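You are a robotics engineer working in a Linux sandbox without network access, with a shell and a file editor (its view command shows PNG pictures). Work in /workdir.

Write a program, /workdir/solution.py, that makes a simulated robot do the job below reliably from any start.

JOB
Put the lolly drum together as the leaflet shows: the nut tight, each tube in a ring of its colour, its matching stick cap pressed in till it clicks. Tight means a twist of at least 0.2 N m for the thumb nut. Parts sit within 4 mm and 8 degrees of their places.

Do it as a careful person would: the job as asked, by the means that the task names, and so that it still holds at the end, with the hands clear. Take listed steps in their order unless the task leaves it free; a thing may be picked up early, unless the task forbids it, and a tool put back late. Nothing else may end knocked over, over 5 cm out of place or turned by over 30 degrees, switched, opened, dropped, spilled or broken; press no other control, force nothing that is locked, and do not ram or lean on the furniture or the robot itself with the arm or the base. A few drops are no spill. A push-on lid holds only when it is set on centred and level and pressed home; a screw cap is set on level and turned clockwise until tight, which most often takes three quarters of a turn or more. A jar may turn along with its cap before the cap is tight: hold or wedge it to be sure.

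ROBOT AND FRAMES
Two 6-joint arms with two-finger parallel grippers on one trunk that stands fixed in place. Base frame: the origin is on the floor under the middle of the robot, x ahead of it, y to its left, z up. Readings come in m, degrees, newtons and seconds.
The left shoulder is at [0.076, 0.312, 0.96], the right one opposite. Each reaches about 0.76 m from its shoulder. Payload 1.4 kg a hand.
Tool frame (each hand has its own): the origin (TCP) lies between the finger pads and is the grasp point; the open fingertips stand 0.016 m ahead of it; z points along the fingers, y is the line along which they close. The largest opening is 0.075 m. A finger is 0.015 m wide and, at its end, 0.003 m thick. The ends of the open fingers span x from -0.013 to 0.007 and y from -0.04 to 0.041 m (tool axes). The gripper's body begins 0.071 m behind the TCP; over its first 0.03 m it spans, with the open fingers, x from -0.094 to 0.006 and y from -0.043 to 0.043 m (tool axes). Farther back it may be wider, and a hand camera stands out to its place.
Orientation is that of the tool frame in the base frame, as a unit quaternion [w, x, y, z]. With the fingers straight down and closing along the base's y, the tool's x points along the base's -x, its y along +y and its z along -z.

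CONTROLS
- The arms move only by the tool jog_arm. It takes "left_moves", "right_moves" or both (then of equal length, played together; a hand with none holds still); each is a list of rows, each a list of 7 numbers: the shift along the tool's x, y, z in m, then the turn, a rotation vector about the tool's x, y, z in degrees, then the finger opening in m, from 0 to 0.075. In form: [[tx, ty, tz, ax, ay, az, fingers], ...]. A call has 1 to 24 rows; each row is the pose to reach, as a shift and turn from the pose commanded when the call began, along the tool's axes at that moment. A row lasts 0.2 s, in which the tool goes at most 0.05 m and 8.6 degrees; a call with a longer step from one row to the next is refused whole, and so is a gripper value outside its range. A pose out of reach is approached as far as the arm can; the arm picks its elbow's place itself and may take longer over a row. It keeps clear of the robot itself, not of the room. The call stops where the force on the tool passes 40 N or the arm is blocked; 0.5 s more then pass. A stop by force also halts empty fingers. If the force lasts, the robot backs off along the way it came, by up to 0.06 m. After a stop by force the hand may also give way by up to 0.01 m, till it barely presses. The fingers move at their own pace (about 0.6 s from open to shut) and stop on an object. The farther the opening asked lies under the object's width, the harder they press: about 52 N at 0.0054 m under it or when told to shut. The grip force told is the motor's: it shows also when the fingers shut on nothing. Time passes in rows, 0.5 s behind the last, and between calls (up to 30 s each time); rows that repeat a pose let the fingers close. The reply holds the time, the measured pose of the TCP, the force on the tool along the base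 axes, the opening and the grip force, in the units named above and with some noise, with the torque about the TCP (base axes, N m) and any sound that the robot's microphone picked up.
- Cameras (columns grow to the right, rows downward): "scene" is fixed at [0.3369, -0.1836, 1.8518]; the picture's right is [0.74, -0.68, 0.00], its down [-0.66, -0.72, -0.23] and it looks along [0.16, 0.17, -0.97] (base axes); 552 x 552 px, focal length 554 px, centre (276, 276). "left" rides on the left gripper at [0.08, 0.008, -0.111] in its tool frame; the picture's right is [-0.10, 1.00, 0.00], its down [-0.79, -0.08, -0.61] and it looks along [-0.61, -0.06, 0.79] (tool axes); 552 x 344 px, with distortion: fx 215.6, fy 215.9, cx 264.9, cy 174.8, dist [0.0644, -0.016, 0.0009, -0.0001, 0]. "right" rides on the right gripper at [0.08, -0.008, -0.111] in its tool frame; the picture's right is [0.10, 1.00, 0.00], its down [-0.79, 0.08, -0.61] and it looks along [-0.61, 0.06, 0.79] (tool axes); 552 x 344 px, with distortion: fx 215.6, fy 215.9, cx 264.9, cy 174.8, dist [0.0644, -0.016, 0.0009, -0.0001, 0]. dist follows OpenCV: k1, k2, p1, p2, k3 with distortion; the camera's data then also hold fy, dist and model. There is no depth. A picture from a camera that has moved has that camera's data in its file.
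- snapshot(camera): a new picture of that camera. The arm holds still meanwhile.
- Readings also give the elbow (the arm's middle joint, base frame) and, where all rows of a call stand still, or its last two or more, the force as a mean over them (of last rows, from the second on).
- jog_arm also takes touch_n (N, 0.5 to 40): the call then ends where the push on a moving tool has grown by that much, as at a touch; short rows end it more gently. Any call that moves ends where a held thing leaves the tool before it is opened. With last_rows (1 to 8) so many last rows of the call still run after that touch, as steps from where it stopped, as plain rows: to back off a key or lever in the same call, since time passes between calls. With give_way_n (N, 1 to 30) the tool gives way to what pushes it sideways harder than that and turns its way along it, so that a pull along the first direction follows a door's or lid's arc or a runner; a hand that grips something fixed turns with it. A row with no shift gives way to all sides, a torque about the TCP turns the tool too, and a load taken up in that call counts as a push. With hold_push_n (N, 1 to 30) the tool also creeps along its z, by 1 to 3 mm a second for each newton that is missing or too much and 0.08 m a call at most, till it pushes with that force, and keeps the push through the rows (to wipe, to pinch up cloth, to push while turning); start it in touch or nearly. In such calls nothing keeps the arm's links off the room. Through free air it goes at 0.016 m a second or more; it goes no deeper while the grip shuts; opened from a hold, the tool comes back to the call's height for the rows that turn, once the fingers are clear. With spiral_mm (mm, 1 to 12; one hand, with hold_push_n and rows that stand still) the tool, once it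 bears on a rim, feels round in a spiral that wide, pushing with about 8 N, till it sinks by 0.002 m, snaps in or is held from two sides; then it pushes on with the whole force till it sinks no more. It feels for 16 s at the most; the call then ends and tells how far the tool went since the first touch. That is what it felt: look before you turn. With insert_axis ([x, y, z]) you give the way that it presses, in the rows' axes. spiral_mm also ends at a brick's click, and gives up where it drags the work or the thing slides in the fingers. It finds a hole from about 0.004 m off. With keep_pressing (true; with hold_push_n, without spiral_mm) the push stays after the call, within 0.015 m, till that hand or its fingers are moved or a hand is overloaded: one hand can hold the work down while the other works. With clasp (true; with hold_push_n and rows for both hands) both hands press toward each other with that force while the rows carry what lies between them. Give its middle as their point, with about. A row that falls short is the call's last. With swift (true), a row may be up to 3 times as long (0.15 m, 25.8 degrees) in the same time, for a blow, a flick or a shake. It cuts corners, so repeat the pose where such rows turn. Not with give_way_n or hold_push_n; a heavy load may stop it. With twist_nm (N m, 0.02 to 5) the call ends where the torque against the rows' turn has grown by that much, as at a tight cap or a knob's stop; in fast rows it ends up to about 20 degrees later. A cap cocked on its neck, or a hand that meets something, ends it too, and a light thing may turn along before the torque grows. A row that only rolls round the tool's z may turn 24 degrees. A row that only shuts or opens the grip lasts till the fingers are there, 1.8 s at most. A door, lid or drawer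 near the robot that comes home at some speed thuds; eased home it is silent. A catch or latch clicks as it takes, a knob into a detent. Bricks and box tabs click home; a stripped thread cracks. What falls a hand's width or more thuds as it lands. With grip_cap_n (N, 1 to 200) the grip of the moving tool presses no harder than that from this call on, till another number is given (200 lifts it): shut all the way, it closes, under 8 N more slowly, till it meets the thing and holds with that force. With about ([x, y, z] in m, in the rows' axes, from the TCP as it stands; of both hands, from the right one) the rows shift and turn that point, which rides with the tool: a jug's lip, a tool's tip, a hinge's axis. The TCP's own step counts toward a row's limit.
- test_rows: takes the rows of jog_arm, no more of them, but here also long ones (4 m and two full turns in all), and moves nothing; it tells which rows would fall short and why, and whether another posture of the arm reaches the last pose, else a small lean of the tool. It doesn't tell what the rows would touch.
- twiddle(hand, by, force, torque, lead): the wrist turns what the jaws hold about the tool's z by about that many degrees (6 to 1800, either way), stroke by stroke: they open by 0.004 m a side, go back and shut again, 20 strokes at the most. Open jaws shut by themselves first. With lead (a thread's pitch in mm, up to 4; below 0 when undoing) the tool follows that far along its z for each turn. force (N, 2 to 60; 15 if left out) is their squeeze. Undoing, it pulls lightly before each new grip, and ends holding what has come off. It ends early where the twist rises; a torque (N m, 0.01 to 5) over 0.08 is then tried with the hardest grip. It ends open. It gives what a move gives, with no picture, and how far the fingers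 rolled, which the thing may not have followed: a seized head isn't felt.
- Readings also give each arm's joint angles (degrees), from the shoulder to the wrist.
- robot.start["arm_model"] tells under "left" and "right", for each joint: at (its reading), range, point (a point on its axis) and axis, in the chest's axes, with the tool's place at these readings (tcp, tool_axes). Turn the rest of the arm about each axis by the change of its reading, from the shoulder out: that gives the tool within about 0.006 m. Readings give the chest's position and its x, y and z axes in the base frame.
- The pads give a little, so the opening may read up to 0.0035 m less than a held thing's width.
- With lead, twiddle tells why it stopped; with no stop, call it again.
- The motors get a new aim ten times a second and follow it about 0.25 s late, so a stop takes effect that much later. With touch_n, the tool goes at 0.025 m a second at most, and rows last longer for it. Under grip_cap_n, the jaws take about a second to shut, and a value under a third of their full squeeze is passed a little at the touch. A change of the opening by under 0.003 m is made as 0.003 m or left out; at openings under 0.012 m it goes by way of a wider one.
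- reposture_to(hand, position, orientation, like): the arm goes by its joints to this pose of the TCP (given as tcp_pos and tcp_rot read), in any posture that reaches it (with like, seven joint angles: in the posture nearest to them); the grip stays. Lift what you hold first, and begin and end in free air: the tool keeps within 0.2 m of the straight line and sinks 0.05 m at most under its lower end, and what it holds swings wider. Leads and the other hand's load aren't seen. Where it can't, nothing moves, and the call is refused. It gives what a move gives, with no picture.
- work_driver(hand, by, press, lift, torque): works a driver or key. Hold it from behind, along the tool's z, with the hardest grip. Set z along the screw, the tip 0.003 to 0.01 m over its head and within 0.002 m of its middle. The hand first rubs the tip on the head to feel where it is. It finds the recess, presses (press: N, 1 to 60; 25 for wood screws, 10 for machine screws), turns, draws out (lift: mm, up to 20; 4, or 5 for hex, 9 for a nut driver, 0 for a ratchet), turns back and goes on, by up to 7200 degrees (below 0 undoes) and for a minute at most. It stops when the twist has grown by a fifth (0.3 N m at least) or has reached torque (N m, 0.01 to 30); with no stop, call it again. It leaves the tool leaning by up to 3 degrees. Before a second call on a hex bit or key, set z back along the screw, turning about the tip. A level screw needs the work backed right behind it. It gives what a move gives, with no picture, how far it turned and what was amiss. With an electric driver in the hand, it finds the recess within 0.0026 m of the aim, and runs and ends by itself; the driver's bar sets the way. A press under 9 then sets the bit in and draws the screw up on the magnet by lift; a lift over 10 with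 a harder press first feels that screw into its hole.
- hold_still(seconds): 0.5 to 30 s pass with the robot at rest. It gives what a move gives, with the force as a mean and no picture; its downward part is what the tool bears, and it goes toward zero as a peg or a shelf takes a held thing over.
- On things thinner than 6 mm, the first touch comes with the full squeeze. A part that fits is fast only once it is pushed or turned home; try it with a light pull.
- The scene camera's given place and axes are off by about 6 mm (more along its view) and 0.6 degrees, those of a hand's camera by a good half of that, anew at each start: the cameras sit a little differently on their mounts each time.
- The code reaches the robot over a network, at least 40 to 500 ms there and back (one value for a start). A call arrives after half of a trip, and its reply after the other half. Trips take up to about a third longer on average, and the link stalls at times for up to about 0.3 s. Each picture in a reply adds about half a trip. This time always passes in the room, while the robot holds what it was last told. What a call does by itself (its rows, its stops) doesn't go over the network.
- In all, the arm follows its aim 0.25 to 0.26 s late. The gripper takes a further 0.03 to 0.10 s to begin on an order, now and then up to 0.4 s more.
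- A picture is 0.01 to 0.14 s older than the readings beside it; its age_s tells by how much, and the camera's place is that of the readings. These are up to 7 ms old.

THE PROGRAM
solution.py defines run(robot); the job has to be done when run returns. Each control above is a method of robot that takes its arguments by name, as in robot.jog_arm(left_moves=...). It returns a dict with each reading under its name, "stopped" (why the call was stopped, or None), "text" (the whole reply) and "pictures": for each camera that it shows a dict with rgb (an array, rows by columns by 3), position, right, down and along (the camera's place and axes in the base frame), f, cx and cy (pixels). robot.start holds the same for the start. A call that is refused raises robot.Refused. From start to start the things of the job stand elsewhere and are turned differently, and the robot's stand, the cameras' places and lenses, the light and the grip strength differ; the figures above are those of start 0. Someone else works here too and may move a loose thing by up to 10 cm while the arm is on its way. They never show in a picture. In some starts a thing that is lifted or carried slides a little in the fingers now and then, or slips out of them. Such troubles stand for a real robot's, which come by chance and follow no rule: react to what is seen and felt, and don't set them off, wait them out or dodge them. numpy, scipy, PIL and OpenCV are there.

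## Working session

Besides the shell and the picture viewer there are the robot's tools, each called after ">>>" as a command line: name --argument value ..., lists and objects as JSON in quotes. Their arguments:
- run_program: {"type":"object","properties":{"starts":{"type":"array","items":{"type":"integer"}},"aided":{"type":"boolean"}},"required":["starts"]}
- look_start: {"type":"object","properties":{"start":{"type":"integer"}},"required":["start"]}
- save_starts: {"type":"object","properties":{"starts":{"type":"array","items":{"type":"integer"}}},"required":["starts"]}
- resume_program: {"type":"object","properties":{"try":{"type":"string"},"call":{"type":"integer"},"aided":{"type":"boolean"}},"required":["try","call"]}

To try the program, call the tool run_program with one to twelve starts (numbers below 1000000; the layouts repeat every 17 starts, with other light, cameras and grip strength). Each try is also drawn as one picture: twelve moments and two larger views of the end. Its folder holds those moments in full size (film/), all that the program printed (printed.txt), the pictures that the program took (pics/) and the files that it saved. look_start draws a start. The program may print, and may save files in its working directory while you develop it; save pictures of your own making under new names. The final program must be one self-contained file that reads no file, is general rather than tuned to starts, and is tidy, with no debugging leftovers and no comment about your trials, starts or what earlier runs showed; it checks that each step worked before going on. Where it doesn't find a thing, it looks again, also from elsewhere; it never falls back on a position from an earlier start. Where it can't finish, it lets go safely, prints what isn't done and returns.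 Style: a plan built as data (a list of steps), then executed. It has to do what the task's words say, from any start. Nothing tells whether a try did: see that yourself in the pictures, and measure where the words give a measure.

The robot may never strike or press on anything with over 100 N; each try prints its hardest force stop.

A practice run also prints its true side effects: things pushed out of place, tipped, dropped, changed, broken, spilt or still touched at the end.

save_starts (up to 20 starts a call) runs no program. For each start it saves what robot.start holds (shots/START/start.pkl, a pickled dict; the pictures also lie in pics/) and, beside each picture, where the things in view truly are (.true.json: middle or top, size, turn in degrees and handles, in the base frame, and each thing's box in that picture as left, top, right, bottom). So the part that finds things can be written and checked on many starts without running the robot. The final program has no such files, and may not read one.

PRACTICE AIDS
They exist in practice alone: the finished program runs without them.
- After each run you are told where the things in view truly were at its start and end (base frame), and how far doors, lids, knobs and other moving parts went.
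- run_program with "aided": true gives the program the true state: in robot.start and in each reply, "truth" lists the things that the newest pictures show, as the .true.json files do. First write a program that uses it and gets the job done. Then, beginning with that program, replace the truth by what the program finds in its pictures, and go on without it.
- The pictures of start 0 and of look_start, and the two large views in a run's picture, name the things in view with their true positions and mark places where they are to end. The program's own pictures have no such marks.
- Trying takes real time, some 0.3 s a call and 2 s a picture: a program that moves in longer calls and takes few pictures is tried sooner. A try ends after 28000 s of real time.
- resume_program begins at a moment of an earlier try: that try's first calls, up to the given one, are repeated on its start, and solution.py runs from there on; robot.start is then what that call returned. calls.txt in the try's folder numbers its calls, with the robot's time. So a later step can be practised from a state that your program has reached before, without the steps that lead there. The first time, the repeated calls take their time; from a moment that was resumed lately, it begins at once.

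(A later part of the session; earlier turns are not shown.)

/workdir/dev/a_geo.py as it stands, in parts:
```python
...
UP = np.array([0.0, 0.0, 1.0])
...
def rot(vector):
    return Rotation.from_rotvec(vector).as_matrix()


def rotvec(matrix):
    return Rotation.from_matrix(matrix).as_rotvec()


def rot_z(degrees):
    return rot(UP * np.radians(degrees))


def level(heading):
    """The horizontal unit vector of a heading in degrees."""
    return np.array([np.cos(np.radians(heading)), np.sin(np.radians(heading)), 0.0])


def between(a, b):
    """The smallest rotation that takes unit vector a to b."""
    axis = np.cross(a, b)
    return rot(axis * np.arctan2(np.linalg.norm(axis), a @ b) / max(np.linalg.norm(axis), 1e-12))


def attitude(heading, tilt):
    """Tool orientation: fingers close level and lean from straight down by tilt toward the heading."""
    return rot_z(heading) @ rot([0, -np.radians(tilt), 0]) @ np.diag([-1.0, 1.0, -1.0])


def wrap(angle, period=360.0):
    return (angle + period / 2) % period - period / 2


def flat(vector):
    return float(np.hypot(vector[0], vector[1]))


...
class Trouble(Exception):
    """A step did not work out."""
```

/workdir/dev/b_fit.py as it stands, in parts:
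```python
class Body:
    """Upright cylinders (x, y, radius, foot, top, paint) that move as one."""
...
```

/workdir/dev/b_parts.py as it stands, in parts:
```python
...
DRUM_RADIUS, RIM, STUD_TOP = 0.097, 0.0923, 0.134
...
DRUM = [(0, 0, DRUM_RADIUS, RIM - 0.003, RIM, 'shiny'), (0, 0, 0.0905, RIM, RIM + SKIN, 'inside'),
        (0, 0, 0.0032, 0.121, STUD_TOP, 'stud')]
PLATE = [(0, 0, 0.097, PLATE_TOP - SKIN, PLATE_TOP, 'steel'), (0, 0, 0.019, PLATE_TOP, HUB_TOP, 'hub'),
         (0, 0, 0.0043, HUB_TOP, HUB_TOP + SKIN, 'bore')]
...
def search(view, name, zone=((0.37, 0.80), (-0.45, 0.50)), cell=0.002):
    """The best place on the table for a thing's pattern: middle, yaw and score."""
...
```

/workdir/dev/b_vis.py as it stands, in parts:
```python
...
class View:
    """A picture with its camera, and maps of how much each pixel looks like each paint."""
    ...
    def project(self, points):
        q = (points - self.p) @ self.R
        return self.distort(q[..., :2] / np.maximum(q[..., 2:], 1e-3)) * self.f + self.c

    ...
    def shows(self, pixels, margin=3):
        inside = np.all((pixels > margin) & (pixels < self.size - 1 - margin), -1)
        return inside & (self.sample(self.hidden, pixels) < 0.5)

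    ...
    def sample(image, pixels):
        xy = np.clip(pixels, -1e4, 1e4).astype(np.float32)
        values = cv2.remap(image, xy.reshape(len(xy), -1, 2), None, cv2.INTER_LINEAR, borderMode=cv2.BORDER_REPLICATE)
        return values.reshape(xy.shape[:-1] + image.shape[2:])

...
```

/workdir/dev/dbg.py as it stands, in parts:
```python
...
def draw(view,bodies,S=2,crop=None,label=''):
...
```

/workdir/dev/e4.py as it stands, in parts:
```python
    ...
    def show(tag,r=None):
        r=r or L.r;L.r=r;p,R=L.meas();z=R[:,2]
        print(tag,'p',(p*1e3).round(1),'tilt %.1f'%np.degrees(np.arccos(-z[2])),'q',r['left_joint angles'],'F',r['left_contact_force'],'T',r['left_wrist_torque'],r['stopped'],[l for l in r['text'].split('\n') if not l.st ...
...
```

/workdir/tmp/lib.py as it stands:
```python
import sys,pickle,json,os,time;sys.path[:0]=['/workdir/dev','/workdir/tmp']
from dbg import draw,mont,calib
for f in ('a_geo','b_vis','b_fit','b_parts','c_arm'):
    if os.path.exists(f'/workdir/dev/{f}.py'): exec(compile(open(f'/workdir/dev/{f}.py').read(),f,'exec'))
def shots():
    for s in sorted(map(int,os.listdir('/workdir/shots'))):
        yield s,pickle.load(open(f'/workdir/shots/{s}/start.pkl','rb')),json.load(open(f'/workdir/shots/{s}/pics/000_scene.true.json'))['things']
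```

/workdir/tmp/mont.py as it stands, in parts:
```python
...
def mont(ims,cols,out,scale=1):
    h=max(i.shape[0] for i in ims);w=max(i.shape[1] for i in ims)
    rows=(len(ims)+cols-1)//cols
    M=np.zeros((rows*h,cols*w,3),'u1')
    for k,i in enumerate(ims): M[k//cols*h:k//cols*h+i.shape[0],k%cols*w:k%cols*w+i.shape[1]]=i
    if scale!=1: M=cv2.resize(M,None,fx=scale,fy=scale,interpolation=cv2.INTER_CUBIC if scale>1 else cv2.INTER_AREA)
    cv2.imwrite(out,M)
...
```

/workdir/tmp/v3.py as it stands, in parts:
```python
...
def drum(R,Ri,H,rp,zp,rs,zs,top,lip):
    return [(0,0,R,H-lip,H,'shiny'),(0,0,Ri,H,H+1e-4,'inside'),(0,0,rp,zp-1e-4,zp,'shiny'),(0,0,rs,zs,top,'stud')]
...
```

```bash
cd /workdir && cat > dev/c_arm.py <<'EOF'
# ---------------------------------------------------------------- arms

SHOULDER, UPPER_ARM, FOREARM, FOREARM_BEND = 0.02, 0.264, 0.2522, 0.2402
WRIST, HAND, CRANK = 0.074, 0.1662, 0.044
STIFFNESS = np.array([80.0, 80.0, 80.0, 20.0, 10.0, 10.0])
STICTION = np.radians([0.2, 0.85, 0.4, 0.35, 0.3, 0.2])
JERKINESS = np.radians([0.08, 0.12, 0.25, 0.18, 0.15, 0.12])
WIDEST = 0.075
TCP = np.zeros(3)

# The rim of a finger as its camera sees it, round the tip (tool x, outward from the opening, tool z).
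FINGER = np.array([(-22.5, 1, -4.3), (-18.8, 1, 1.7), (-14.8, 1, 7.7), (-10.5, 1, 11.2), (-7.6, 1, 14.3), (-4.6, 1, 15.9),
                   (-0.3, 1, 16.1), (4.7, 1, 15.7), (7.7, 1.7, 9.2), (7.7, 2.5, 5.0), (7.7, 3.1, 1.6), (7.7, 3.9, -2.8),
                   (7.7, 5, -8.0), (7.7, 6, -13.9), (7.7, 8.7, -21.0), (7.7, 11.8, -29.0)]) / 1000
FINGER_ROOT = np.array([(8, 27, -72), (8, 1, -72), (-90, 1, -72)]) / 1000


class Arm:
    """One arm, steered in joint space so that its stiction and sag can be made up for."""

    def __init__(self, robot, side):
        self.robot, self.side = robot, side
        self.sign = 1 if side == 'left' else -1
        axis = robot.start['arm_model'][side]['point']
        self.base = np.array(robot.start['chest position']) + (axis[0][0], axis[0][1], axis[1][2])
        self.read(robot.start)
        self.aim = self.q.copy()
        self.grip = min(self.opening, WIDEST)
        self.lag = np.stack([np.zeros(6), STICTION], 1)
        self.lag_doubt = np.tile(np.diag(np.radians([0.2, 0.12]) ** 2), (6, 1, 1))
        self.droop = np.eye(3)
        self.mount = None

    # Kinematics.

    def forward(self, q):
        swing, shoulder, elbow, pitch, yaw, roll = q
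        out = level(np.degrees(swing))
        fore, lean = shoulder + elbow - FOREARM_BEND, np.pi - shoulder - elbow - pitch
        link, x0 = np.sin(lean) * out - np.cos(lean) * UP, -np.cos(lean) * out - np.sin(lean) * UP
        z = np.cos(yaw) * link + np.sin(yaw) * cross(UP, out)
        x = np.cos(roll) * x0 + np.sin(roll) * cross(z, x0)
        p = (self.base + out * (SHOULDER + UPPER_ARM * np.sin(shoulder) + FOREARM * np.sin(fore))
             + UP * (UPPER_ARM * np.cos(shoulder) + FOREARM * np.cos(fore)) + WRIST * link + HAND * z + CRANK * x)
        return p, np.column_stack([x, cross(z, x), z])

    def inverse(self, p, R):
        """Joint angles for a pose, and the distance from shoulder to wrist."""
        x, z = R[:, 0], R[:, 2]
        w = p - CRANK * x - HAND * z - self.base
        swing = np.arctan2(w[1], w[0])
        out = level(np.degrees(swing))
        lean = np.arctan2(z @ out, -z[2])
        a, b = w @ out - WRIST * np.sin(lean) - SHOULDER, w[2] + WRIST * np.cos(lean)
        bend = np.arccos(np.clip((a * a + b * b - UPPER_ARM ** 2 - FOREARM ** 2) / (2 * UPPER_ARM * FOREARM), -1, 0.97))
        shoulder = np.arctan2(a, b) - np.arctan2(FOREARM * np.sin(bend), UPPER_ARM + FOREARM * np.cos(bend))
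        elbow = bend + FOREARM_BEND
        x0 = -np.cos(lean) * out - np.sin(lean) * UP
        return np.array([swing, shoulder, elbow, np.pi - lean - shoulder - elbow, np.arcsin(z @ cross(UP, out)),
                         np.arctan2(x @ cross(z, x0), x @ x0)]), np.hypot(a, b)

    def jacobian(self, q, point=TCP):
        p, R = self.forward(q)
        moved = [self.forward(q + e) for e in 1e-5 * np.eye(6)]
        return np.array([[*(a + B @ point - p - R @ point), *rotvec(B @ R.T)] for a, B in moved]).T / 1e-5

    def lean(self, p):
        """The turn from the tool's orientation as read to its true one, with the tool at p."""
        swing = rot_z(bearing(p - self.base))
        return swing @ self.droop @ swing.T

    def reaches(self, p, R, stretch=0.492):
        q, length = self.inverse(p, self.lean(p).T @ R)
        return 0.2 < length < stretch and np.all(np.abs(q[3:]) < np.radians([84, 80, 110]))

    # Readings.

    def read(self, reply):
        """Take the readings over; the finer TCP reading refines the joint angles."""
        side, sign = self.side, self.sign
        j = np.radians(reply[side + '_joint angles'])
        q = np.array([-sign * j[0], j[1], j[3], j[4], sign * (j[5] - np.pi / 2), -sign * j[6]])
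        self.q = q + np.linalg.pinv(self.jacobian(q)[:3]) @ (reply[side + '_tcp_pos'] - self.forward(q)[0])
        self.p, self.R_read = self.forward(self.q)
        self.opening = reply[side + '_opening']
        self.force, self.torque = np.array(reply[side + '_contact_force']), np.array(reply[side + '_wrist_torque'])
        self.reply = reply

    @property
    def R(self):
        return self.lean(self.p) @ self.R_read

    def at(self, point):
        return self.p + self.R @ point

    def local(self, point):
        return (point - self.p) @ self.R

    # The hand's camera.

    def finger_rims(self, points=FINGER):
        return [self.p + ((points + (0, self.opening / 2, 0)) * (1, side, 1)) @ self.R.T for side in (-1, 1)]

    def view(self):
        """A picture from the hand, placed by the corrected pose, with the fingers masked."""
        view = View(self.robot.snapshot(camera=self.side)['pictures'][self.side])
        lean = self.lean(self.p)
        view.p, view.R = self.p + lean @ (view.p - self.p), lean @ view.R
        if self.mount is None:
            self.mount = self.find_mount(view)
        view.p = view.p + self.R @ self.mount
        for rim in self.finger_rims(np.vstack([FINGER, FINGER_ROOT])):
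            cv2.fillPoly(view.hidden, [np.rint(view.project(rim)).astype(np.int32)], 1.0)
        view.hidden[int(view.project(self.at((0, 0, -0.068))[None])[0, 1]):] = 1.0
        view.hidden = cv2.dilate(view.hidden, np.ones((7, 7), np.uint8))
        return view

    def find_mount(self, view):
        """How far the camera sits off its given place (tool axes), from where the open fingers show."""
        rims, normals = self.finger_rims(), []
        for rim in rims:
            pixels = view.project(rim)
            along = np.gradient(pixels, axis=0)
            normal = along[:, ::-1] * (1, -1) / np.linalg.norm(along, axis=1, keepdims=True)
            normals.append(normal * np.sign(np.sum(normal * (pixels - pixels.mean(0)))))
        rims, normals, best = np.vstack(rims), np.vstack(normals), np.zeros(3)
        for step, gap in ((0.0016, 2.0), (0.0004, 1.2), (0.0001, 1.0)):
            line = np.arange(-7, 8) * step
            shifts = best + np.stack(np.meshgrid(line, line, line), -1).reshape(-1, 3)
            pixels = view.project(rims - (shifts @ self.R.T)[:, None])
            inside, outside = (view.sample(view.maps['bright'], pixels + s * gap * normals) for s in (-1, 1))
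            score = np.mean((outside - inside) / (0.1 + outside[len(shifts) // 2] + inside[len(shifts) // 2]), 1)
            best = shifts[score.argmax()]
        if score.max() < 0.1:
            raise Trouble(f'the {self.side} camera does not show its fingers')
        return best

    def level_by(self, view, body, *more):
        """Learn how the tool leans from a body that stands level; the view and the bodies turn along."""
        turn, swing = between(body.R[:, 2], UP), rot_z(bearing(self.p - self.base))
        self.droop = swing.T @ turn @ swing @ self.droop
        for thing in (view, body, *more):
            thing.p, thing.R = self.p + turn @ (thing.p - self.p), turn @ thing.R

    # Motion.

    def send(self, aims, grips=None, **options):
        """Play joint aims as rows; False if the robot stopped early."""
        grips = [self.grip] * len(aims) if grips is None else grips
        rows, last = [], self.aim
        for aim, grip in zip(aims, grips):
            (a, A), (b, B) = self.forward(last), self.forward(aim)
            parts = int(max(np.linalg.norm(b - a) / 0.045, np.linalg.norm(rotvec(A.T @ B)) / 0.135)) + 1
            rows += [(last + (aim - last) * k / parts, grip) for k in range(1, parts + 1)]
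            last = aim
        for first in range(0, len(rows), 24):
            p, R = self.forward(self.aim)
            poses = [(*self.forward(aim), grip) for aim, grip in rows[first:first + 24]]
            moves = [[float(v) for v in (*((a - p) @ R), *np.degrees(rotvec(R.T @ B)), grip)] for a, B, grip in poses]
            self.read(self.robot.jog_arm(**{self.side + '_moves': moves}, **options))
            self.aim, self.grip = rows[first:first + 24][-1]
            if self.reply['stopped']:
                self.aim = self.q.copy()
                return False
        return True

    def follow(self, path, free=True, **options):
        """Go through joint angles: moving joints lead by their sag and stiction, the others by their sag alone."""
        aims, last, way = [], self.q, np.zeros(6)
        for q in path:
            moving = np.abs(q - last) > np.radians(0.025)
            way, last = np.where(moving, np.sign(q - last), way), np.where(moving, q, last)
            aims.append(q + self.lag[:, 0] + way * self.lag[:, 1])
        done = self.send(aims + aims[-1:], **options)
        if done and free:
            for j in np.flatnonzero(way):
                h, doubt = np.array([1.0, way[j]]), self.lag_doubt[j] + np.diag(np.radians([0.04, 0.01]) ** 2)
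                gain = doubt @ h / (h @ doubt @ h + JERKINESS[j] ** 2)
                self.lag[j] += gain * np.clip(self.aim[j] - self.q[j] - h @ self.lag[j], -0.06, 0.06)
                self.lag[j, 1] = np.clip(self.lag[j, 1], 0.3 * STICTION[j], 2.5 * STICTION[j])
                self.lag_doubt[j] = doubt - np.outer(gain, h @ doubt)
        return done

    def line(self, poses, pace):
        """Joint angles along straight lines through poses, easing in and out."""
        poses = [(self.p, self.R_read)] + [(p, self.lean(p).T @ R) for p, R in poses]
        legs = [(a, A, b - a, rotvec(A.T @ B)) for (a, A), (b, B) in zip(poses, poses[1:])]
        ends = np.cumsum([0] + [max(np.linalg.norm(d), np.linalg.norm(w) * 0.3, 1e-6) for _, _, d, w in legs])
        count = int(1.4 * ends[-1] / pace) + 1
        path = []
        for s in ends[-1] * (1 - np.cos(np.pi * np.arange(1, count + 1) / count)) / 2:
            k = min(np.searchsorted(ends, s) - 1, len(legs) - 1)
            (a, A, d, w), part = legs[k], (s - ends[k]) / (ends[k + 1] - ends[k])
            path.append(self.inverse(a + part * d, A @ rot(part * w))[0])
        return path

    def move(self, p, R=None, via=(), pace=0.03, **options):
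        return self.follow(self.line([*via, (p, self.R if R is None else R)], pace), **options)

    def settle(self, goal, point=TCP, across=0.001, height=0.002, tries=8):
        """Bring a point that rides with the tool to the goal, with the shoulder and wrist joints alone."""
        for _ in range(tries):
            miss = goal - self.at(point)
            if flat(miss) < across and abs(miss[2]) < height:
                return True
            J, step = self.jacobian(self.q, point)[:3], np.zeros(6)
            step[[3, 4]] = np.linalg.solve(J[:2, [3, 4]], miss[:2])
            if abs(miss[2] - J[2] @ step) > 0.7 * height:
                step[[1, 3, 4]] = np.linalg.solve(J[:, [1, 3, 4]], miss)
            step[np.linalg.norm(J * step, axis=0) < 0.4 * across] = 0.0
            if np.abs(step).max() > np.radians(1.5):
                self.move(self.p + miss, pace=0.01)
            else:
                self.follow([self.q + step])
        return False

    def reach(self, goal, R, point=TCP, via=(), pace=0.03, **tolerances):
        self.move(goal - R @ point, R, via, pace)
        return self.settle(goal, point, **tolerances)

    def carry(self, weight, point=TCP):
        """Allow for a weight (N) that the tool takes up or, below zero, gives away."""
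        self.lag[:, 0] += self.jacobian(self.q, point)[2] * weight / STIFFNESS
        self.lag_doubt[:, 0, 0] += (self.jacobian(self.q, point)[2] * 0.5 * weight / STIFFNESS) ** 2

    def bear(self, force, rows=4, point=TCP):
        """Push with a force (base axes) from where the tool stands."""
        give = self.jacobian(self.q, point)[:3].T @ force / STIFFNESS
        aim = self.q + self.lag[:, 0] + give + np.clip(give, -self.lag[:, 1], self.lag[:, 1])
        return self.send([self.aim + (aim - self.aim) * k / rows for k in range(1, rows + 1)] + [aim] * 2)

    def fingers(self, opening, rows=1, **options):
        return self.send([self.aim] * rows, [opening] * rows, **options)


EOF
python3 - <<'EOF'
s=open('/workdir/dev/a_geo.py').read()
s=s.replace('''def between(a, b):''','''def bearing(vector):
    return np.degrees(np.arctan2(vector[1], vector[0]))


def cross(a, b):
    return np.array([a[1] * b[2] - a[2] * b[1], a[2] * b[0] - a[0] * b[2], a[0] * b[1] - a[1] * b[0]])


def between(a, b):''').replace("axis = np.cross(a, b)","axis = cross(a, b)")
open('/workdir/dev/a_geo.py','w').write(s)
EOF
cat > dev/z_dev.py <<'EOF'
import pickle as _pk
np.set_printoptions(precision=1, suppress=True, linewidth=220)
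_N = [0, 0, 0]
_PICS = []
def mm(v): return (np.asarray(v) * 1e3).round(1)
def note(*a):
    with open('log.txt', 'a') as f: print('[%d]' % _N[0], *a, file=f)
class Spy:
    def __init__(s, robot): s.r = robot; s.start = robot.start; s.Refused = robot.Refused; s.truth = robot.start.get('truth')
    def __getattr__(s, name):
        def call(**kw):
            _N[0] += 1; r = getattr(s.r, name)(**kw)
            if r.get('truth'): s.truth = r['truth']
            if r.get('stopped'): note('STOP', r['stopped'])
            extra = {k: v for k, v in r.items() if not k.startswith(('left_', 'right_', 'chest', 'pictures', 'text', 'truth', 'stopped')) and k != 't' and v}
            if extra: note('EXTRA', extra)
            if name == 'snapshot': _PICS.append(r['pictures'][kw['camera']])
            return r
        return call
    def true(s, name):
        return [(t['centre'], t['yaw'], t['tilt']) for t in s.truth or [] if name in t['name']]
_fit = fit
def fit(view, body, others=(), **kw):
    out = _fit(view, body, others, **kw)
    _N[1] += 1
    _pk.dump(dict(pic=_PICS[-1], p=view.p.copy(), R=view.R.copy(), hidden=view.hidden > 0.5, body=(body.pieces, body.p.copy(), body.R.copy()), out=(out.p.copy(), out.R.copy()),
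                  others=[(o.pieces, o.p.copy(), o.R.copy()) for o in others], kw=kw), open('fit_%03d_%03d.pkl' % (_N[1], _N[0]), 'wb'))
    note('fit', _N[1], body.pieces[0][5], len(body.pieces), 'seen', out.seen, 'sup %.2f' % out.support, 'moved', mm(out.p - body.p), 'turn', np.degrees(rotvec(out.R @ body.R.T)))
    return out
EOF
cat > build.sh <<'EOF'
#!/bin/bash
# usage: build.sh job-file [more files]   (dev build)
cd /workdir; cat dev/a_geo.py dev/b_vis.py <(echo;echo) dev/b_fit.py <(echo;echo) dev/b_parts.py <(echo;echo) dev/c_arm.py dev/z_dev.py "$@" > solution.py; python3 -c "import ast;ast.parse(open('/workdir/solution.py').read())"
EOF
chmod +x build.sh
cat > tmp/show.py <<'EOF'
# python3 tmp/show.py RUNDIR cols scale n1 n2+n3 ...   overlays of logged fits -> tmp/a.png
exec(open('/workdir/tmp/lib.py').read())
import glob
def load(run,n):
    d=pickle.load(open(glob.glob(f'{run}/fit_{int(n):03d}_*.pkl')[0],'rb'));v=View(d['pic']);v.p,v.R,v.hidden=d['p'],d['R'],d['hidden'].astype('f4')
    return v,Body(*d['body']),[Body(*o) for o in d['others']],d['kw'],d
if __name__=='__main__':
    run=sys.argv[1];S=float(sys.argv[3]);ims=[]
    for g in sys.argv[4:]:
        bs=[]
        for n in g.split('+'):
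            v,b,o,kw,d=load(run,n);bs.append(fit(v,b,o,**kw))
        im=draw(v,bs,2,label=g)
        cs,_=cv2.findContours(cv2.resize(v.hidden.astype('u1'),None,fx=2,fy=2),cv2.RETR_LIST,cv2.CHAIN_APPROX_NONE);cv2.drawContours(im,cs,-1,(0,200,200),1)
        ims.append(im[:520] if im.shape[0]<700 else im)
    mont(ims,int(sys.argv[2]),'/workdir/tmp/a.png',S/2)
EOF
cat > dev/e7.py <<'EOF'
def label_yaw(view, drum):
    turns = np.arange(-180, 180, 0.25)
    ring = np.array([level(a) for a in turns])
    facing = ring @ ((view.p - drum.p) @ drum.R) > 0.093 + 0.03
    points = drum.at(0.093 * ring[:, None] + np.outer(np.arange(0.032, 0.069, 0.003), UP))
    pixels = view.project(points)
    shown = view.shows(pixels) & facing[:, None]
    blue = np.sum(view.sample(view.maps['blue'], pixels) * shown, 1) / np.maximum(shown.sum(1), 1)
    known = shown.sum(1) > 4
    best = []
    for yaw in np.arange(-90, 90, 0.25):
        off = np.abs(wrap(turns - yaw - 90, 180))
        best.append(np.sum(known * (blue - 0.35) * (off < 60)))
    k = int(np.argmax(best))
    return drum.yaw - 90 + k * 0.25, best[k]

def run(robot):
    robot = Spy(robot)
    L, Rt = Arm(robot, 'left'), Arm(robot, 'right')
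    for arm in (L, Rt):
        arm.move(np.array([0.24, 0.52 * arm.sign, 0.99]), attitude(30 * arm.sign, 0), via=[(arm.p * (1, 1, 0) + 1.0 * UP, arm.R)])
    scene = View(robot.snapshot(camera='scene')['pictures']['scene'])
    p, yaw, _ = search(scene, 'plate'); plate = Body(PLATE, p, rot_z(yaw))
    p, yaw, _ = search(scene, 'drum'); drum = Body(DRUM, p, rot_z(-90))
    R = attitude(-40, 38)
    L.move(plate.p + 0.09 * UP - 0.03 * level(-40), R, via=[(np.array([0.45, 0.42, 0.97]), attitude(0, 20)), (plate.p + 0.16 * UP - 0.04 * level(-40), R)])
    v = L.view(); plate = fit(v, plate, slide=60, reaches=(10, 8, 6, 4, 2.5, 2)); L.level_by(v, plate)
    note('mount', mm(L.mount), 'droop', np.degrees(rotvec(L.droop)), 'plate', mm(plate.p), plate.yaw, robot.true('plate'))
    rng = np.random.default_rng(1)
    for k in range(8):
        goal = plate.at((0, 0, 0.05)); d = level(k * 135.) * 0.012 + UP * 0.01 * (-1) ** k
        L.move(goal + d, R); n = _N[0]; L.move(goal, R); e0 = L.p - goal; ok = L.settle(goal, across=0.0006)
        note('settle', mm(e0), mm(L.p - goal), _N[0] - n, np.degrees(rotvec(L.R @ R.T)))
        v = L.view(); b = fit(v, plate); note('  hub', mm(b.at((0, 0, .028)) - plate.at((0, 0, .028))), 'mount', mm(L.find_mount(v)))
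    plate = b; L.level_by(v, plate)
    L.fingers(0.06)
    L.reach(plate.at((0, 0, 0.024)), R, pace=0.01); note('grasp', mm(L.p - plate.p), L.force)
    L.fingers(0.0); note('closed', L.opening, mm(L.p - plate.p), L.force, L.reply['left_grasp_force'])
    p0 = L.p.copy(); lag0 = L.lag.copy()
    L.carry(3.0); L.move(p0 + 0.05 * UP, R, pace=0.01); note('lift', mm(L.p - p0), L.force, np.degrees(L.lag[:, 0] - lag0[:, 0]))
    L.move(p0 + 0.16 * UP, R); note('lift', mm(L.p - p0), L.force, np.degrees(L.lag[:, 0] - lag0[:, 0]), np.degrees(L.jacobian(L.q)[2] / STIFFNESS))
    v = L.view(); held = fit(v, plate.moved(L.p - p0)); note('held', mm(held.p - L.p), held.tilt, held.yaw, robot.true('plate'))
    Ro = attitude(62, 36)
    Rt.move(drum.p + 0.21 * UP - 0.15 * level(62), Ro, via=[(np.array([0.42, -0.3, 0.97]), attitude(30, 20))])
    v = Rt.view(); drum = fit(v, drum, slide=60, reaches=(10, 8, 6, 4, 2.5, 2), yaw=0.01); Rt.level_by(v, drum)
    yaw, sc = label_yaw(v, drum); drum.R = rot_z(yaw)
    note('mount', mm(Rt.mount), 'droop', np.degrees(rotvec(Rt.droop)), 'drum', mm(drum.p), yaw, sc, robot.true('lolly drum'))
    foot, Rin = L.local(held.p), L.R.T @ held.R
    R = rot_z(held.yaw + wrap(yaw - held.yaw, 180)) @ Rin.T
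    L.reach(drum.at((0, 0, STUD_TOP + 0.025)), R, foot)
    seen = Body(PLATE, L.at(foot), L.R @ Rin)
    for k in range(3):
        v = Rt.view(); seen = fit(v, seen, slide=0 if k else 40, reaches=(8, 6, 4, 2.5, 2)); d2 = fit(v, drum, [seen], yaw=0.01, tilt=0.3, shift=(.002,) * 3)
        miss = drum.at((0, 0, STUD_TOP + 0.006)) - seen.p; turn = rot_z(seen.yaw + wrap(yaw - seen.yaw, 180)) @ seen.R.T
        note('miss', mm(miss), np.degrees(rotvec(turn)), robot.true('plate'))
        if k < 2:
            a, A = L.at(foot), L.R
            L.reach(a + miss, turn @ L.R, foot, pace=0.01, across=0.0006); seen = Body(PLATE, seen.p + L.at(foot) - a, L.R @ A.T @ seen.R)
    a = L.at(foot); R = L.R
    for dz in (0.012, 0.022, 0.032, 0.042, 0.052, 0.058):
        b = L.at(foot)
        L.move(a - dz * UP - R @ foot, R, pace=0.005, free=False); note('down', dz, mm(L.at(foot) - a), L.force, np.degrees(rotvec(L.R @ R.T)))
        v = Rt.view(); seen = fit(v, seen.moved(L.at(foot) - b)); note('   rel', mm(seen.p - drum.at((0, 0, RIM))), seen.tilt, seen.yaw - yaw, robot.true('plate'))
    L.carry(-3.0); L.fingers(0.06); L.move(L.p + 0.06 * UP)
    v = Rt.view(); seen = fit(v, seen); note('   rel', mm(seen.p - drum.at((0, 0, RIM))), seen.tilt, seen.yaw - yaw, robot.true('plate'))
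    L.view()
EOF
./build.sh dev/e7.py
```

```text
(no output)
```

>>> run_program --starts '[7]' --aided true

```text
start 7: the program ran to its end; ended at 107 s after 105 calls; force stops 0; side effects: none; picture: runs/011_start7/film.png
truly, at the start (base frame, m): lolly drum middle [0.589, 0.055, 0.787], turned -84.0 degrees; drum plate middle [0.664, 0.293, 0.734], turned -89.0 degrees; red lolly tube middle [0.531, -0.14, 0.774], turned -71.0 degrees; green lolly tube middle [0.471, -0.16, 0.774], turned -71.0 degrees; orange lolly tube middle [0.552, -0.2, 0.774], turned -71.0 degrees; red lolly tube middle [0.512, -0.281, 0.774], turned -71.0 degrees; green lolly tube middle [0.572, -0.261, 0.774], turned -71.0 degrees; orange lolly tube middle [0.491, -0.221, 0.774], turned -71.0 degrees; thumb nut middle [0.424, 0.028, 0.728], turned -70.0 degrees; red stick cap middle [0.441, 0.219, 0.771], turned -100.0 degrees; green stick cap middle [0.496, 0.21, 0.771], turned -100.0 degrees; orange stick cap middle [0.46, 0.326, 0.771], turned -100.0 degrees; red stick cap middle [0.506, 0.263, 0.771], turned -100.0 degrees; green stick cap middle [0.45, 0.273, 0.771], turned -100.0 degrees; orange stick cap middle [0.515, 0.316, 0.771], turned -100.0 degrees; stick holder middle [0.478, 0.268, 0.747], turned -100.0 degrees
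truly, at the end (base frame, m): lolly drum middle [0.589, 0.055, 0.787], turned -84.0 degrees; drum plate middle [0.59, 0.055, 0.826], turned -83.0 degrees; red lolly tube middle [0.531, -0.14, 0.774], turned -71.0 degrees; green lolly tube middle [0.471, -0.16, 0.774], turned -71.0 degrees; orange lolly tube middle [0.552, -0.2, 0.774], turned -71.0 degrees; red lolly tube middle [0.512, -0.281, 0.774], turned -71.0 degrees; green lolly tube middle [0.572, -0.261, 0.774], turned -71.0 degrees; orange lolly tube middle [0.491, -0.221, 0.774], turned -71.0 degrees; thumb nut middle [0.424, 0.028, 0.728], turned -70.0 degrees; red stick cap middle [0.441, 0.219, 0.771], turned -100.0 degrees; green stick cap middle [0.496, 0.21, 0.771], turned -100.0 degrees; orange stick cap middle [0.46, 0.326, 0.771], turned -100.0 degrees; red stick cap middle [0.506, 0.263, 0.771], turned -100.0 degrees; green stick cap middle [0.45, 0.273, 0.771], turned -100.0 degrees; orange stick cap middle [0.515, 0.316, 0.771], turned -100.0 degrees; tube holder middle [0.521, -0.211, 0.74], turned -71.0 degrees
```

```bash
cd /workdir && cat runs/011_start7/log.txt | cut -c1-220; python3 tmp/show.py runs/011_start7 3 1.0 1 9 10 11 16+17 19 21 23 24
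```

```text
[1] EXTRA {"left joints allow a turn about the tool's z of": [100.0, -140.0]}
[2] EXTRA {"right joints allow a turn about the tool's z of": [140.0, -100.0]}
[4] EXTRA {"left joints allow a turn about the tool's z of": [80.0, -160.0]}
[5] EXTRA {"left joints allow a turn about the tool's z of": [80.0, -160.0]}
[6] fit 1 steel 15 seen 712 sup 0.95 moved [ 2.7 -1.9  8.1] turn [-0.6 -1.6  1.4]
[6] mount [ 1.8  0.6 -6.5] droop [ 0.6  1.6 -0. ] plate [664.3 292.9 727.2] -88.58629194386768 [([0.664, 0.293, 0.734], -89.0, 0)]
[7] EXTRA {"left joints allow a turn about the tool's z of": [80.0, -20.0]}
[8] EXTRA {"left joints allow a turn about the tool's z of": [80.0, -160.0]}
[9] EXTRA {"left joints allow a turn about the tool's z of": [80.0, -160.0]}
[10] EXTRA {"left joints allow a turn about the tool's z of": [80.0, -160.0]}
[11] EXTRA {"left joints allow a turn about the tool's z of": [80.0, -160.0]}
[12] EXTRA {"left joints allow a turn about the tool's z of": [80.0, -160.0]}
[13] EXTRA {"left joints allow a turn about the tool's z of": [80.0, -160.0]}
[13] settle [ 0.1  1.5 -1.5] [ 0.5 -0.1  1.5] 6 [ 0.1  0.2 -0. ]
[14] fit 2 steel 15 seen 813 sup 0.96 moved [0.2 0.6 0.8] turn [-0.1 -0.1  0.2]
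[14]   hub [0.2 0.6 0.8] mount [ 0.1 -0.4 -0.2]
[15] EXTRA {"left joints allow a turn about the tool's z of": [80.0, -160.0]}
[16] EXTRA {"left joints allow a turn about the tool's z of": [80.0, -160.0]}
[17] EXTRA {"left joints allow a turn about the tool's z of": [80.0, -160.0]}
[18] EXTRA {"left joints allow a turn about the tool's z of": [80.0, -160.0]}
[19] EXTRA {"left joints allow a turn about the tool's z of": [80.0, -160.0]}
[20] EXTRA {"left joints allow a turn about the tool's z of": [80.0, -160.0]}
[21] EXTRA {"left joints allow a turn about the tool's z of": [80.0, -160.0]}
[22] EXTRA {"left joints allow a turn about the tool's z of": [80.0, -160.0]}
[22] settle [1.1 1.9 2.6] [-0.  -0.3  1.8] 7 [-0.8 -0.2 -0.3]
[23] fit 3 steel 15 seen 813 sup 0.95 moved [0.4 0.2 1.6] turn [-0.1 -0.1  0.1]
[23]   hub [0.3 0.2 1.6] mount [ 0.1 -0.4  0. ]
[24] EXTRA {"left joints allow a turn about the tool's z of": [80.0, -160.0]}
[25] EXTRA {"left joints allow a turn about the tool's z of": [80.0, -160.0]}
[26] EXTRA {"left joints allow a turn about the tool's z of": [80.0, -160.0]}
[27] EXTRA {"left joints allow a turn about the tool's z of": [80.0, -160.0]}
[27] settle [ 4.  -2.5  5.7] [0.1 0.3 0.4] 3 [1.4 0.4 0.3]
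[28] fit 4 steel 15 seen 814 sup 0.95 moved [0.4 1.1 1.5] turn [-0.1 -0.2  0.3]
[28]   hub [0.3 1.2 1.5] mount [-0.2 -0.3 -0.3]
[29] EXTRA {"left joints allow a turn about the tool's z of": [80.0, -30.0]}
[30] EXTRA {"left joints allow a turn about the tool's z of": [80.0, -160.0]}
[31] EXTRA {"left joints allow a turn about the tool's z of": [80.0, -160.0]}
[32] EXTRA {"left joints allow a turn about the tool's z of": [80.0, -160.0]}
[33] EXTRA {"left joints allow a turn about the tool's z of": [80.0, -160.0]}
[33] settle [0.2 1.1 0.4] [ 0.2  0.3 -1.5] 4 [-0.6 -0.4 -0.1]
[34] fit 5 steel 15 seen 833 sup 0.95 moved [ 0.3 -0.3  1.5] turn [-0.1 -0.1  0.1]
[34]   hub [ 0.2 -0.2  1.5] mount [ 0.1  0.  -0.6]
[35] EXTRA {"left joints allow a turn about the tool's z of": [80.0, -160.0]}
[36] EXTRA {"left joints allow a turn about the tool's z of": [80.0, -160.0]}
[37] EXTRA {"left joints allow a turn about the tool's z of": [80.0, -160.0]}
[38] EXTRA {"left joints allow a turn about the tool's z of": [80.0, -160.0]}
[38] settle [ 1.3 -0.3  2. ] [ 0.1 -0.2  1. ] 3 [-0.2  0.1 -0.3]
[39] fit 6 steel 15 seen 812 sup 0.95 moved [0.3 0.7 1.7] turn [-0.1 -0.1  0.2]
[39]   hub [0.3 0.8 1.7] mount [-0.3 -0.5  0. ]
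[40] EXTRA {"left joints allow a turn about the tool's z of": [80.0, -160.0]}
[41] EXTRA {"left joints allow a turn about the tool's z of": [80.0, -160.0]}
[42] EXTRA {"left joints allow a turn about the tool's z of": [80.0, -160.0]}
[43] EXTRA {"left joints allow a turn about the tool's z of": [80.0, -160.0]}
[44] EXTRA {"left joints allow a turn about the tool's z of": [80.0, -160.0]}
[45] EXTRA {"left joints allow a turn about the tool's z of": [80.0, -160.0]}
[46] EXTRA {"left joints allow a turn about the tool's z of": [80.0, -160.0]}
[47] EXTRA {"left joints allow a turn about the tool's z of": [80.0, -160.0]}
[48] EXTRA {"left joints allow a turn about the tool's z of": [80.0, -160.0]}
[49] EXTRA {"left joints allow a turn about the tool's z of": [80.0, -160.0]}
[49] settle [ 0.3  0.6 -0.7] [ 0.7 -0.3  0.2] 9 [ 0.4 -0.   0. ]
[50] fit 7 steel 15 seen 807 sup 0.95 moved [0.2 0.9 1. ] turn [-0.1 -0.1  0.2]
[50]   hub [0.2 0.9 1. ] mount [ 0.  -0.4  0.1]
[51] EXTRA {"left joints allow a turn about the tool's z of": [80.0, -160.0]}
[52] EXTRA {"left joints allow a turn about the tool's z of": [80.0, -160.0]}
[53] EXTRA {"left joints allow a turn about the tool's z of": [80.0, -160.0]}
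[54] EXTRA {"left joints allow a turn about the tool's z of": [80.0, -160.0]}
[55] EXTRA {"left joints allow a turn about the tool's z of": [80.0, -160.0]}
[56] EXTRA {"left joints allow a turn about the tool's z of": [80.0, -160.0]}
[57] EXTRA {"left joints allow a turn about the tool's z of": [80.0, -160.0]}
[57] settle [2.6 1.4 0.9] [-0.1 -0.5  0.7] 6 [-0.7  0.1 -0.4]
[58] fit 8 steel 15 seen 819 sup 0.95 moved [-0.3  0.1  1. ] turn [-0.1 -0.   0.1]
[58]   hub [-0.3  0.1  1. ] mount [-0.6 -0.1  0.1]
[59] EXTRA {"left joints allow a turn about the tool's z of": [80.0, -160.0]}
[60] EXTRA {"left joints allow a turn about the tool's z of": [80.0, -160.0]}
[61] EXTRA {"left joints allow a turn about the tool's z of": [80.0, -160.0]}
[62] EXTRA {"left joints allow a turn about the tool's z of": [80.0, -160.0]}
[62] settle [3.1 0.3 3.4] [-0.   0.   0.3] 3 [0.  0.1 0. ]
[63] fit 9 steel 15 seen 818 sup 0.95 moved [0.7 2.  2.2] turn [-0.1 -0.2  0.3]
[63]   hub [0.6 2.1 2.2] mount [ 0.2 -0.2 -0.1]
[64] EXTRA {"left joints allow a turn about the tool's z of": [80.0, -160.0]}
[65] EXTRA {"left joints allow a turn about the tool's z of": [80.0, -160.0]}
[66] EXTRA {"left joints allow a turn about the tool's z of": [80.0, -160.0]}
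[66] grasp [ 0.3 -0.8 24.5] [ 8.5  0.7 -2.4]
[67] EXTRA {"left joints allow a turn about the tool's z of": [80.0, -160.0]}
[67] closed 0.0376 [-0.  -0.5 24.4] [ 6.3  1.2 -0.4] 54.0
[68] EXTRA {"left joints allow a turn about the tool's z of": [80.0, -160.0]}
[68] lift [-2.5  1.2 50.3] [-3.9 -1.3 -5.1] [-0.  -1.  -0.8 -1.3 -0.8  0. ]
[69] EXTRA {"left joints allow a turn about the tool's z of": [80.0, 0.0]}
[69] lift [-11.7  -3.1 160.2] [-5.9 -0.2 -4.7] [ 0.1 -1.2 -0.2 -2.3 -0.8  0. ] [ 0.  -0.4 -0.2 -0.3 -0.2  0. ]
[70] fit 10 steel 15 seen 852 sup 0.95 moved [ 0.  -0.3  1.2] turn [-0.3  0.9 -0.3]
[70] held [  0.    0.2 -23.2] 0.9611397888216316 -88.55198194003296 [([0.649, 0.292, 0.893], -89.0, 1)]
[71] EXTRA {"right joints allow a turn about the tool's z of": [150.0, -80.0]}
[72] EXTRA {"right joints allow a turn about the tool's z of": [160.0, -80.0]}
[73] fit 11 shiny 3 seen 205 sup 0.60 moved [ 1.7  4.7 11. ] turn [ 0.8 -0.8 -0. ]
[73] mount [ 4.4 -2.6 -6.3] droop [-0.4  1.  -0. ] drum [587.   59.9 728.2] -82.75033324524316 43.02070613881718 [([0.589, 0.055, 0.787], -84.0, 0)]
[74] EXTRA {"left joints allow a turn about the tool's z of": [110.0, -130.0]}
[75] EXTRA {"left joints allow a turn about the tool's z of": [110.0, -130.0]}
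[76] fit 12 steel 15 seen 332 sup 0.76 moved [-1.  11.3 -7.7] turn [ 1.9  0.4 -4.5]
[76] fit 13 shiny 3 seen 133 sup 0.58 moved [-0.1 -0.2 -0.4] turn [-0.1 -0.   0. ]
[76] miss [  1.3 -11.2 -10.9] [-2.  -0.5  4.5] [([0.587, 0.065, 0.886], -87.0, 1)]
[77] EXTRA {"left joints allow a turn about the tool's z of": [110.0, -120.0]}
[78] EXTRA {"left joints allow a turn about the tool's z of": [110.0, -120.0]}
[79] fit 14 steel 15 seen 334 sup 0.70 moved [-0.2 -0.3 -0.6] turn [-0.3 -0.2  0.2]
[79] fit 15 shiny 3 seen 105 sup 0.53 moved [-0.6 -0.9 -1.6] turn [ 0.1 -0.2  0. ]
[79] miss [ 0.1 -0.2  1.7] [ 0.4  0.2 -0.1] [([0.589, 0.054, 0.873], -83.0, 1)]
[80] EXTRA {"left joints allow a turn about the tool's z of": [110.0, -120.0]}
[81] EXTRA {"left joints allow a turn about the tool's z of": [110.0, -120.0]}
[82] EXTRA {"left joints allow a turn about the tool's z of": [110.0, -120.0]}
[83] EXTRA {"left joints allow a turn about the tool's z of": [110.0, -120.0]}
[84] EXTRA {"left joints allow a turn about the tool's z of": [110.0, -120.0]}
[85] EXTRA {"left joints allow a turn about the tool's z of": [110.0, -120.0]}
[86] EXTRA {"left joints allow a turn about the tool's z of": [110.0, -120.0]}
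[87] EXTRA {"left joints allow a turn about the tool's z of": [110.0, -120.0]}
[88] EXTRA {"left joints allow a turn about the tool's z of": [110.0, -120.0]}
[89] fit 16 steel 15 seen 352 sup 0.74 moved [-0.5 -1.2  0.6] turn [-0.1 -0.  -0.2]
[89] fit 17 shiny 3 seen 100 sup 0.48 moved [-0.7 -1.1 -1.4] turn [ 0.1 -0.2 -0. ]
[89] miss [ 1.   1.6 -4.1] [0.8 0.6 0.5] [([0.588, 0.054, 0.879], -83.0, 1)]
[90] EXTRA {"left joints allow a turn about the tool's z of": [110.0, -120.0]}
[90] down 0.012 [ -1.6   1.1 -14.5] [ 2.5 -0.4 -1.3] [0.1 0.2 0. ]
[91] fit 18 steel 15 seen 369 sup 0.74 moved [ 0.5 -0.4  1.3] turn [0.1 0.1 0. ]
[91]    rel [-2.1 -0.9 38.5] 0.8794912037132366 -0.4372630727972222 [([0.587, 0.054, 0.866], -83.0, 1)]
[92] EXTRA {"left joints allow a turn about the tool's z of": [110.0, -120.0]}
[92] down 0.022 [ -1.8  -0.5 -23.4] [ 1.1  0.  -1.3] [ 0.1  0.1 -0.1]
[93] fit 19 steel 15 seen 392 sup 0.75 moved [0.7 1.5 0. ] turn [-0.1  0.1  0. ]
[93]    rel [-1.6 -0.9 29.7] 0.9084615461844994 -0.38667697544151736 [([0.587, 0.054, 0.857], -83.0, 1)]
[94] EXTRA {"left joints allow a turn about the tool's z of": [110.0, -120.0]}
[94] down 0.032 [  0.5   0.9 -29.1] [ 1.  -0.1 -0.5] [-0.1 -0.4  0.1]
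[95] fit 20 steel 15 seen 405 sup 0.75 moved [-0.4 -1.2  0.2] turn [ 0.  -0.5  0. ]
[95]    rel [ 0.3 -0.8 24.1] 1.2340790529189887 -0.37943713848054017 [([0.589, 0.054, 0.851], -83.0, 1)]
[96] EXTRA {"left joints allow a turn about the tool's z of": [110.0, -120.0]}
[96] down 0.042 [  0.5  -0.7 -30.1] [0.5 0.9 3.6] [-0.1 -0.6  0. ]
[97] fit 21 steel 15 seen 410 sup 0.75 moved [0.7 1.4 0.7] turn [-0.1 -0.2  0.2]
[97]    rel [ 1.1 -1.  23.8] 1.4737669323777984 -0.22946811268624856 [([0.59, 0.054, 0.851], -83.0, 1)]
[98] EXTRA {"left joints allow a turn about the tool's z of": [110.0, -120.0]}
[98] down 0.052 [  1.    2.4 -52.8] [ 0.  -0.7 -0.1] [ 0.2 -0.1  0.1]
[99] fit 22 steel 15 seen 421 sup 0.74 moved [-0.6 -1.3 -0.6] turn [ 0.6  0.5 -0.1]
[99]    rel [0.9 0.9 0.6] 0.7811172166092771 -0.34301218708348813 [([0.589, 0.055, 0.828], -83.0, 1)]
[100] EXTRA {"left joints allow a turn about the tool's z of": [110.0, -120.0]}
[100] down 0.058 [  0.8   0.6 -54. ] [-1.6  0.8  1.4] [ 0.2 -0.4  0. ]
[101] fit 23 steel 15 seen 414 sup 0.73 moved [0.9 1.9 0.1] turn [ 0.6  0.4 -0.2]
[101]    rel [ 1.6  1.  -0.6] 0.5265611423711931 -0.5359489719204618 [([0.59, 0.055, 0.827], -83.0, 0)]
[102] EXTRA {"left joints allow a turn about the tool's z of": [110.0, -120.0]}
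[103] EXTRA {"left joints allow a turn about the tool's z of": [110.0, -120.0]}
[104] fit 24 steel 15 seen 455 sup 0.80 moved [-0.2 -0.4 -0.4] turn [0.1 0.1 0.1]
[104]    rel [ 1.4  0.6 -1. ] 0.5808183522561496 -0.3971981336129602 [([0.59, 0.055, 0.826], -83.0, 0)]
```

View /workdir/tmp/a.png

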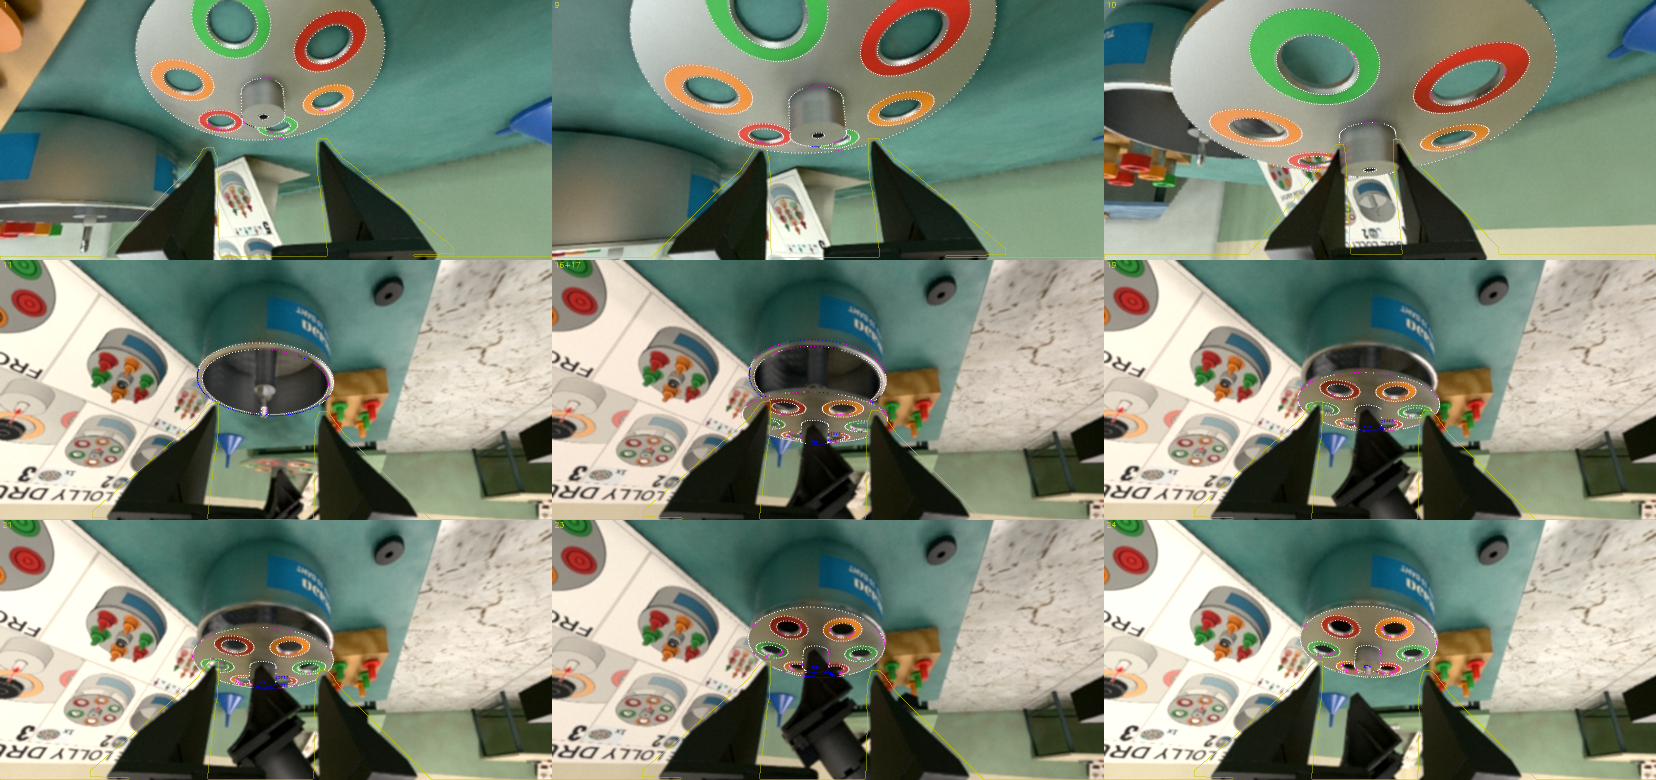

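```bash
cd /workdir
python3 - <<'EOF'
s=open('/workdir/dev/c_arm.py').read()
s=s.replace("(2 * UPPER_ARM * FOREARM), -1, 0.97))","(2 * UPPER_ARM * FOREARM), -1, 0.875))")
open('/workdir/dev/c_arm.py','w').write(s)
s=open('/workdir/dev/z_dev.py').read()
s=s.replace("('left_', 'right_', 'chest'","('left', 'right', 'chest'")
s+='''
def save_state(job, tag):
    arms = (job.left, job.right); robot = job.robot
    job.robot = job.left.robot = job.right.robot = None
    keep = [a.reply for a in arms]
    for a in arms: a.reply = {k: v for k, v in a.reply.items() if k not in ('pictures', 'truth')}
    def pack(o):
        if isinstance(o, Body): return ('B', o.pieces, o.p, o.R)
        if isinstance(o, Arm): return ('A', o.side, pack(o.__dict__))
        if isinstance(o, dict): return {k: pack(v) for k, v in o.items()}
        if isinstance(o, list): return [pack(v) for v in o]
        return o
    _pk.dump((pack(job.__dict__), list(_N)), open('state_%s.pkl' % tag, 'wb'))
    job.robot = job.left.robot = job.right.robot = robot
    note('STATE', tag)
def load_state(robot, path):
    def un(o):
        if isinstance(o, tuple) and o and isinstance(o[0], str) and o[0] == 'B': return Body(*o[1:])
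        if isinstance(o, tuple) and o and isinstance(o[0], str) and o[0] == 'A':
            a = Arm.__new__(Arm); a.__dict__.update(un(o[2])); a.robot = robot; return a
        if isinstance(o, dict): return {k: un(v) for k, v in o.items()}
        if isinstance(o, list): return [un(v) for v in o]
        return o
    d, n = _pk.load(open(path, 'rb')); _N[:] = n
    job = Job.__new__(Job); job.__dict__.update(un(d)); job.robot = robot
    return job
'''
open('/workdir/dev/z_dev.py','w').write(s)
EOF
cat > tmp/t.py <<'EOF'
exec(open('tmp/show.py').read().split("if __name__")[0])
v,b,o,kw,d=load('runs/011_start7',11);r=fit(v,b,o,**kw)
ims=[draw(v,[r],5,(800,520))]
a=draw(v,[r],5,(800,520));r2=r.moved(0);
px=v.project(r.at(r.dbg[0]));c=((px.min(0)+px.max(0))/2*5).astype(int)
im=cv2.resize((np.clip(v.rgb,0,1)*255).astype('u1')[:,:,::-1].copy(),None,fx=5,fy=5,interpolation=cv2.INTER_CUBIC)[c[1]-260:c[1]+260,c[0]-400:c[0]+400]
ims.append(im)
for f,box in(('runs/005_start10/pics/065_right.png',(100,0,420,208)),('runs/005_start0/pics/042_left.png',(166,40,326,144))):
    i=cv2.imread(f)[box[1]:box[3],box[0]:box[2]];ims.append(cv2.resize(i,(800,520),interpolation=cv2.INTER_CUBIC))
mont(ims,2,'tmp/a.png')
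EOF
python3 tmp/t.py
```

```text
(no output)
```

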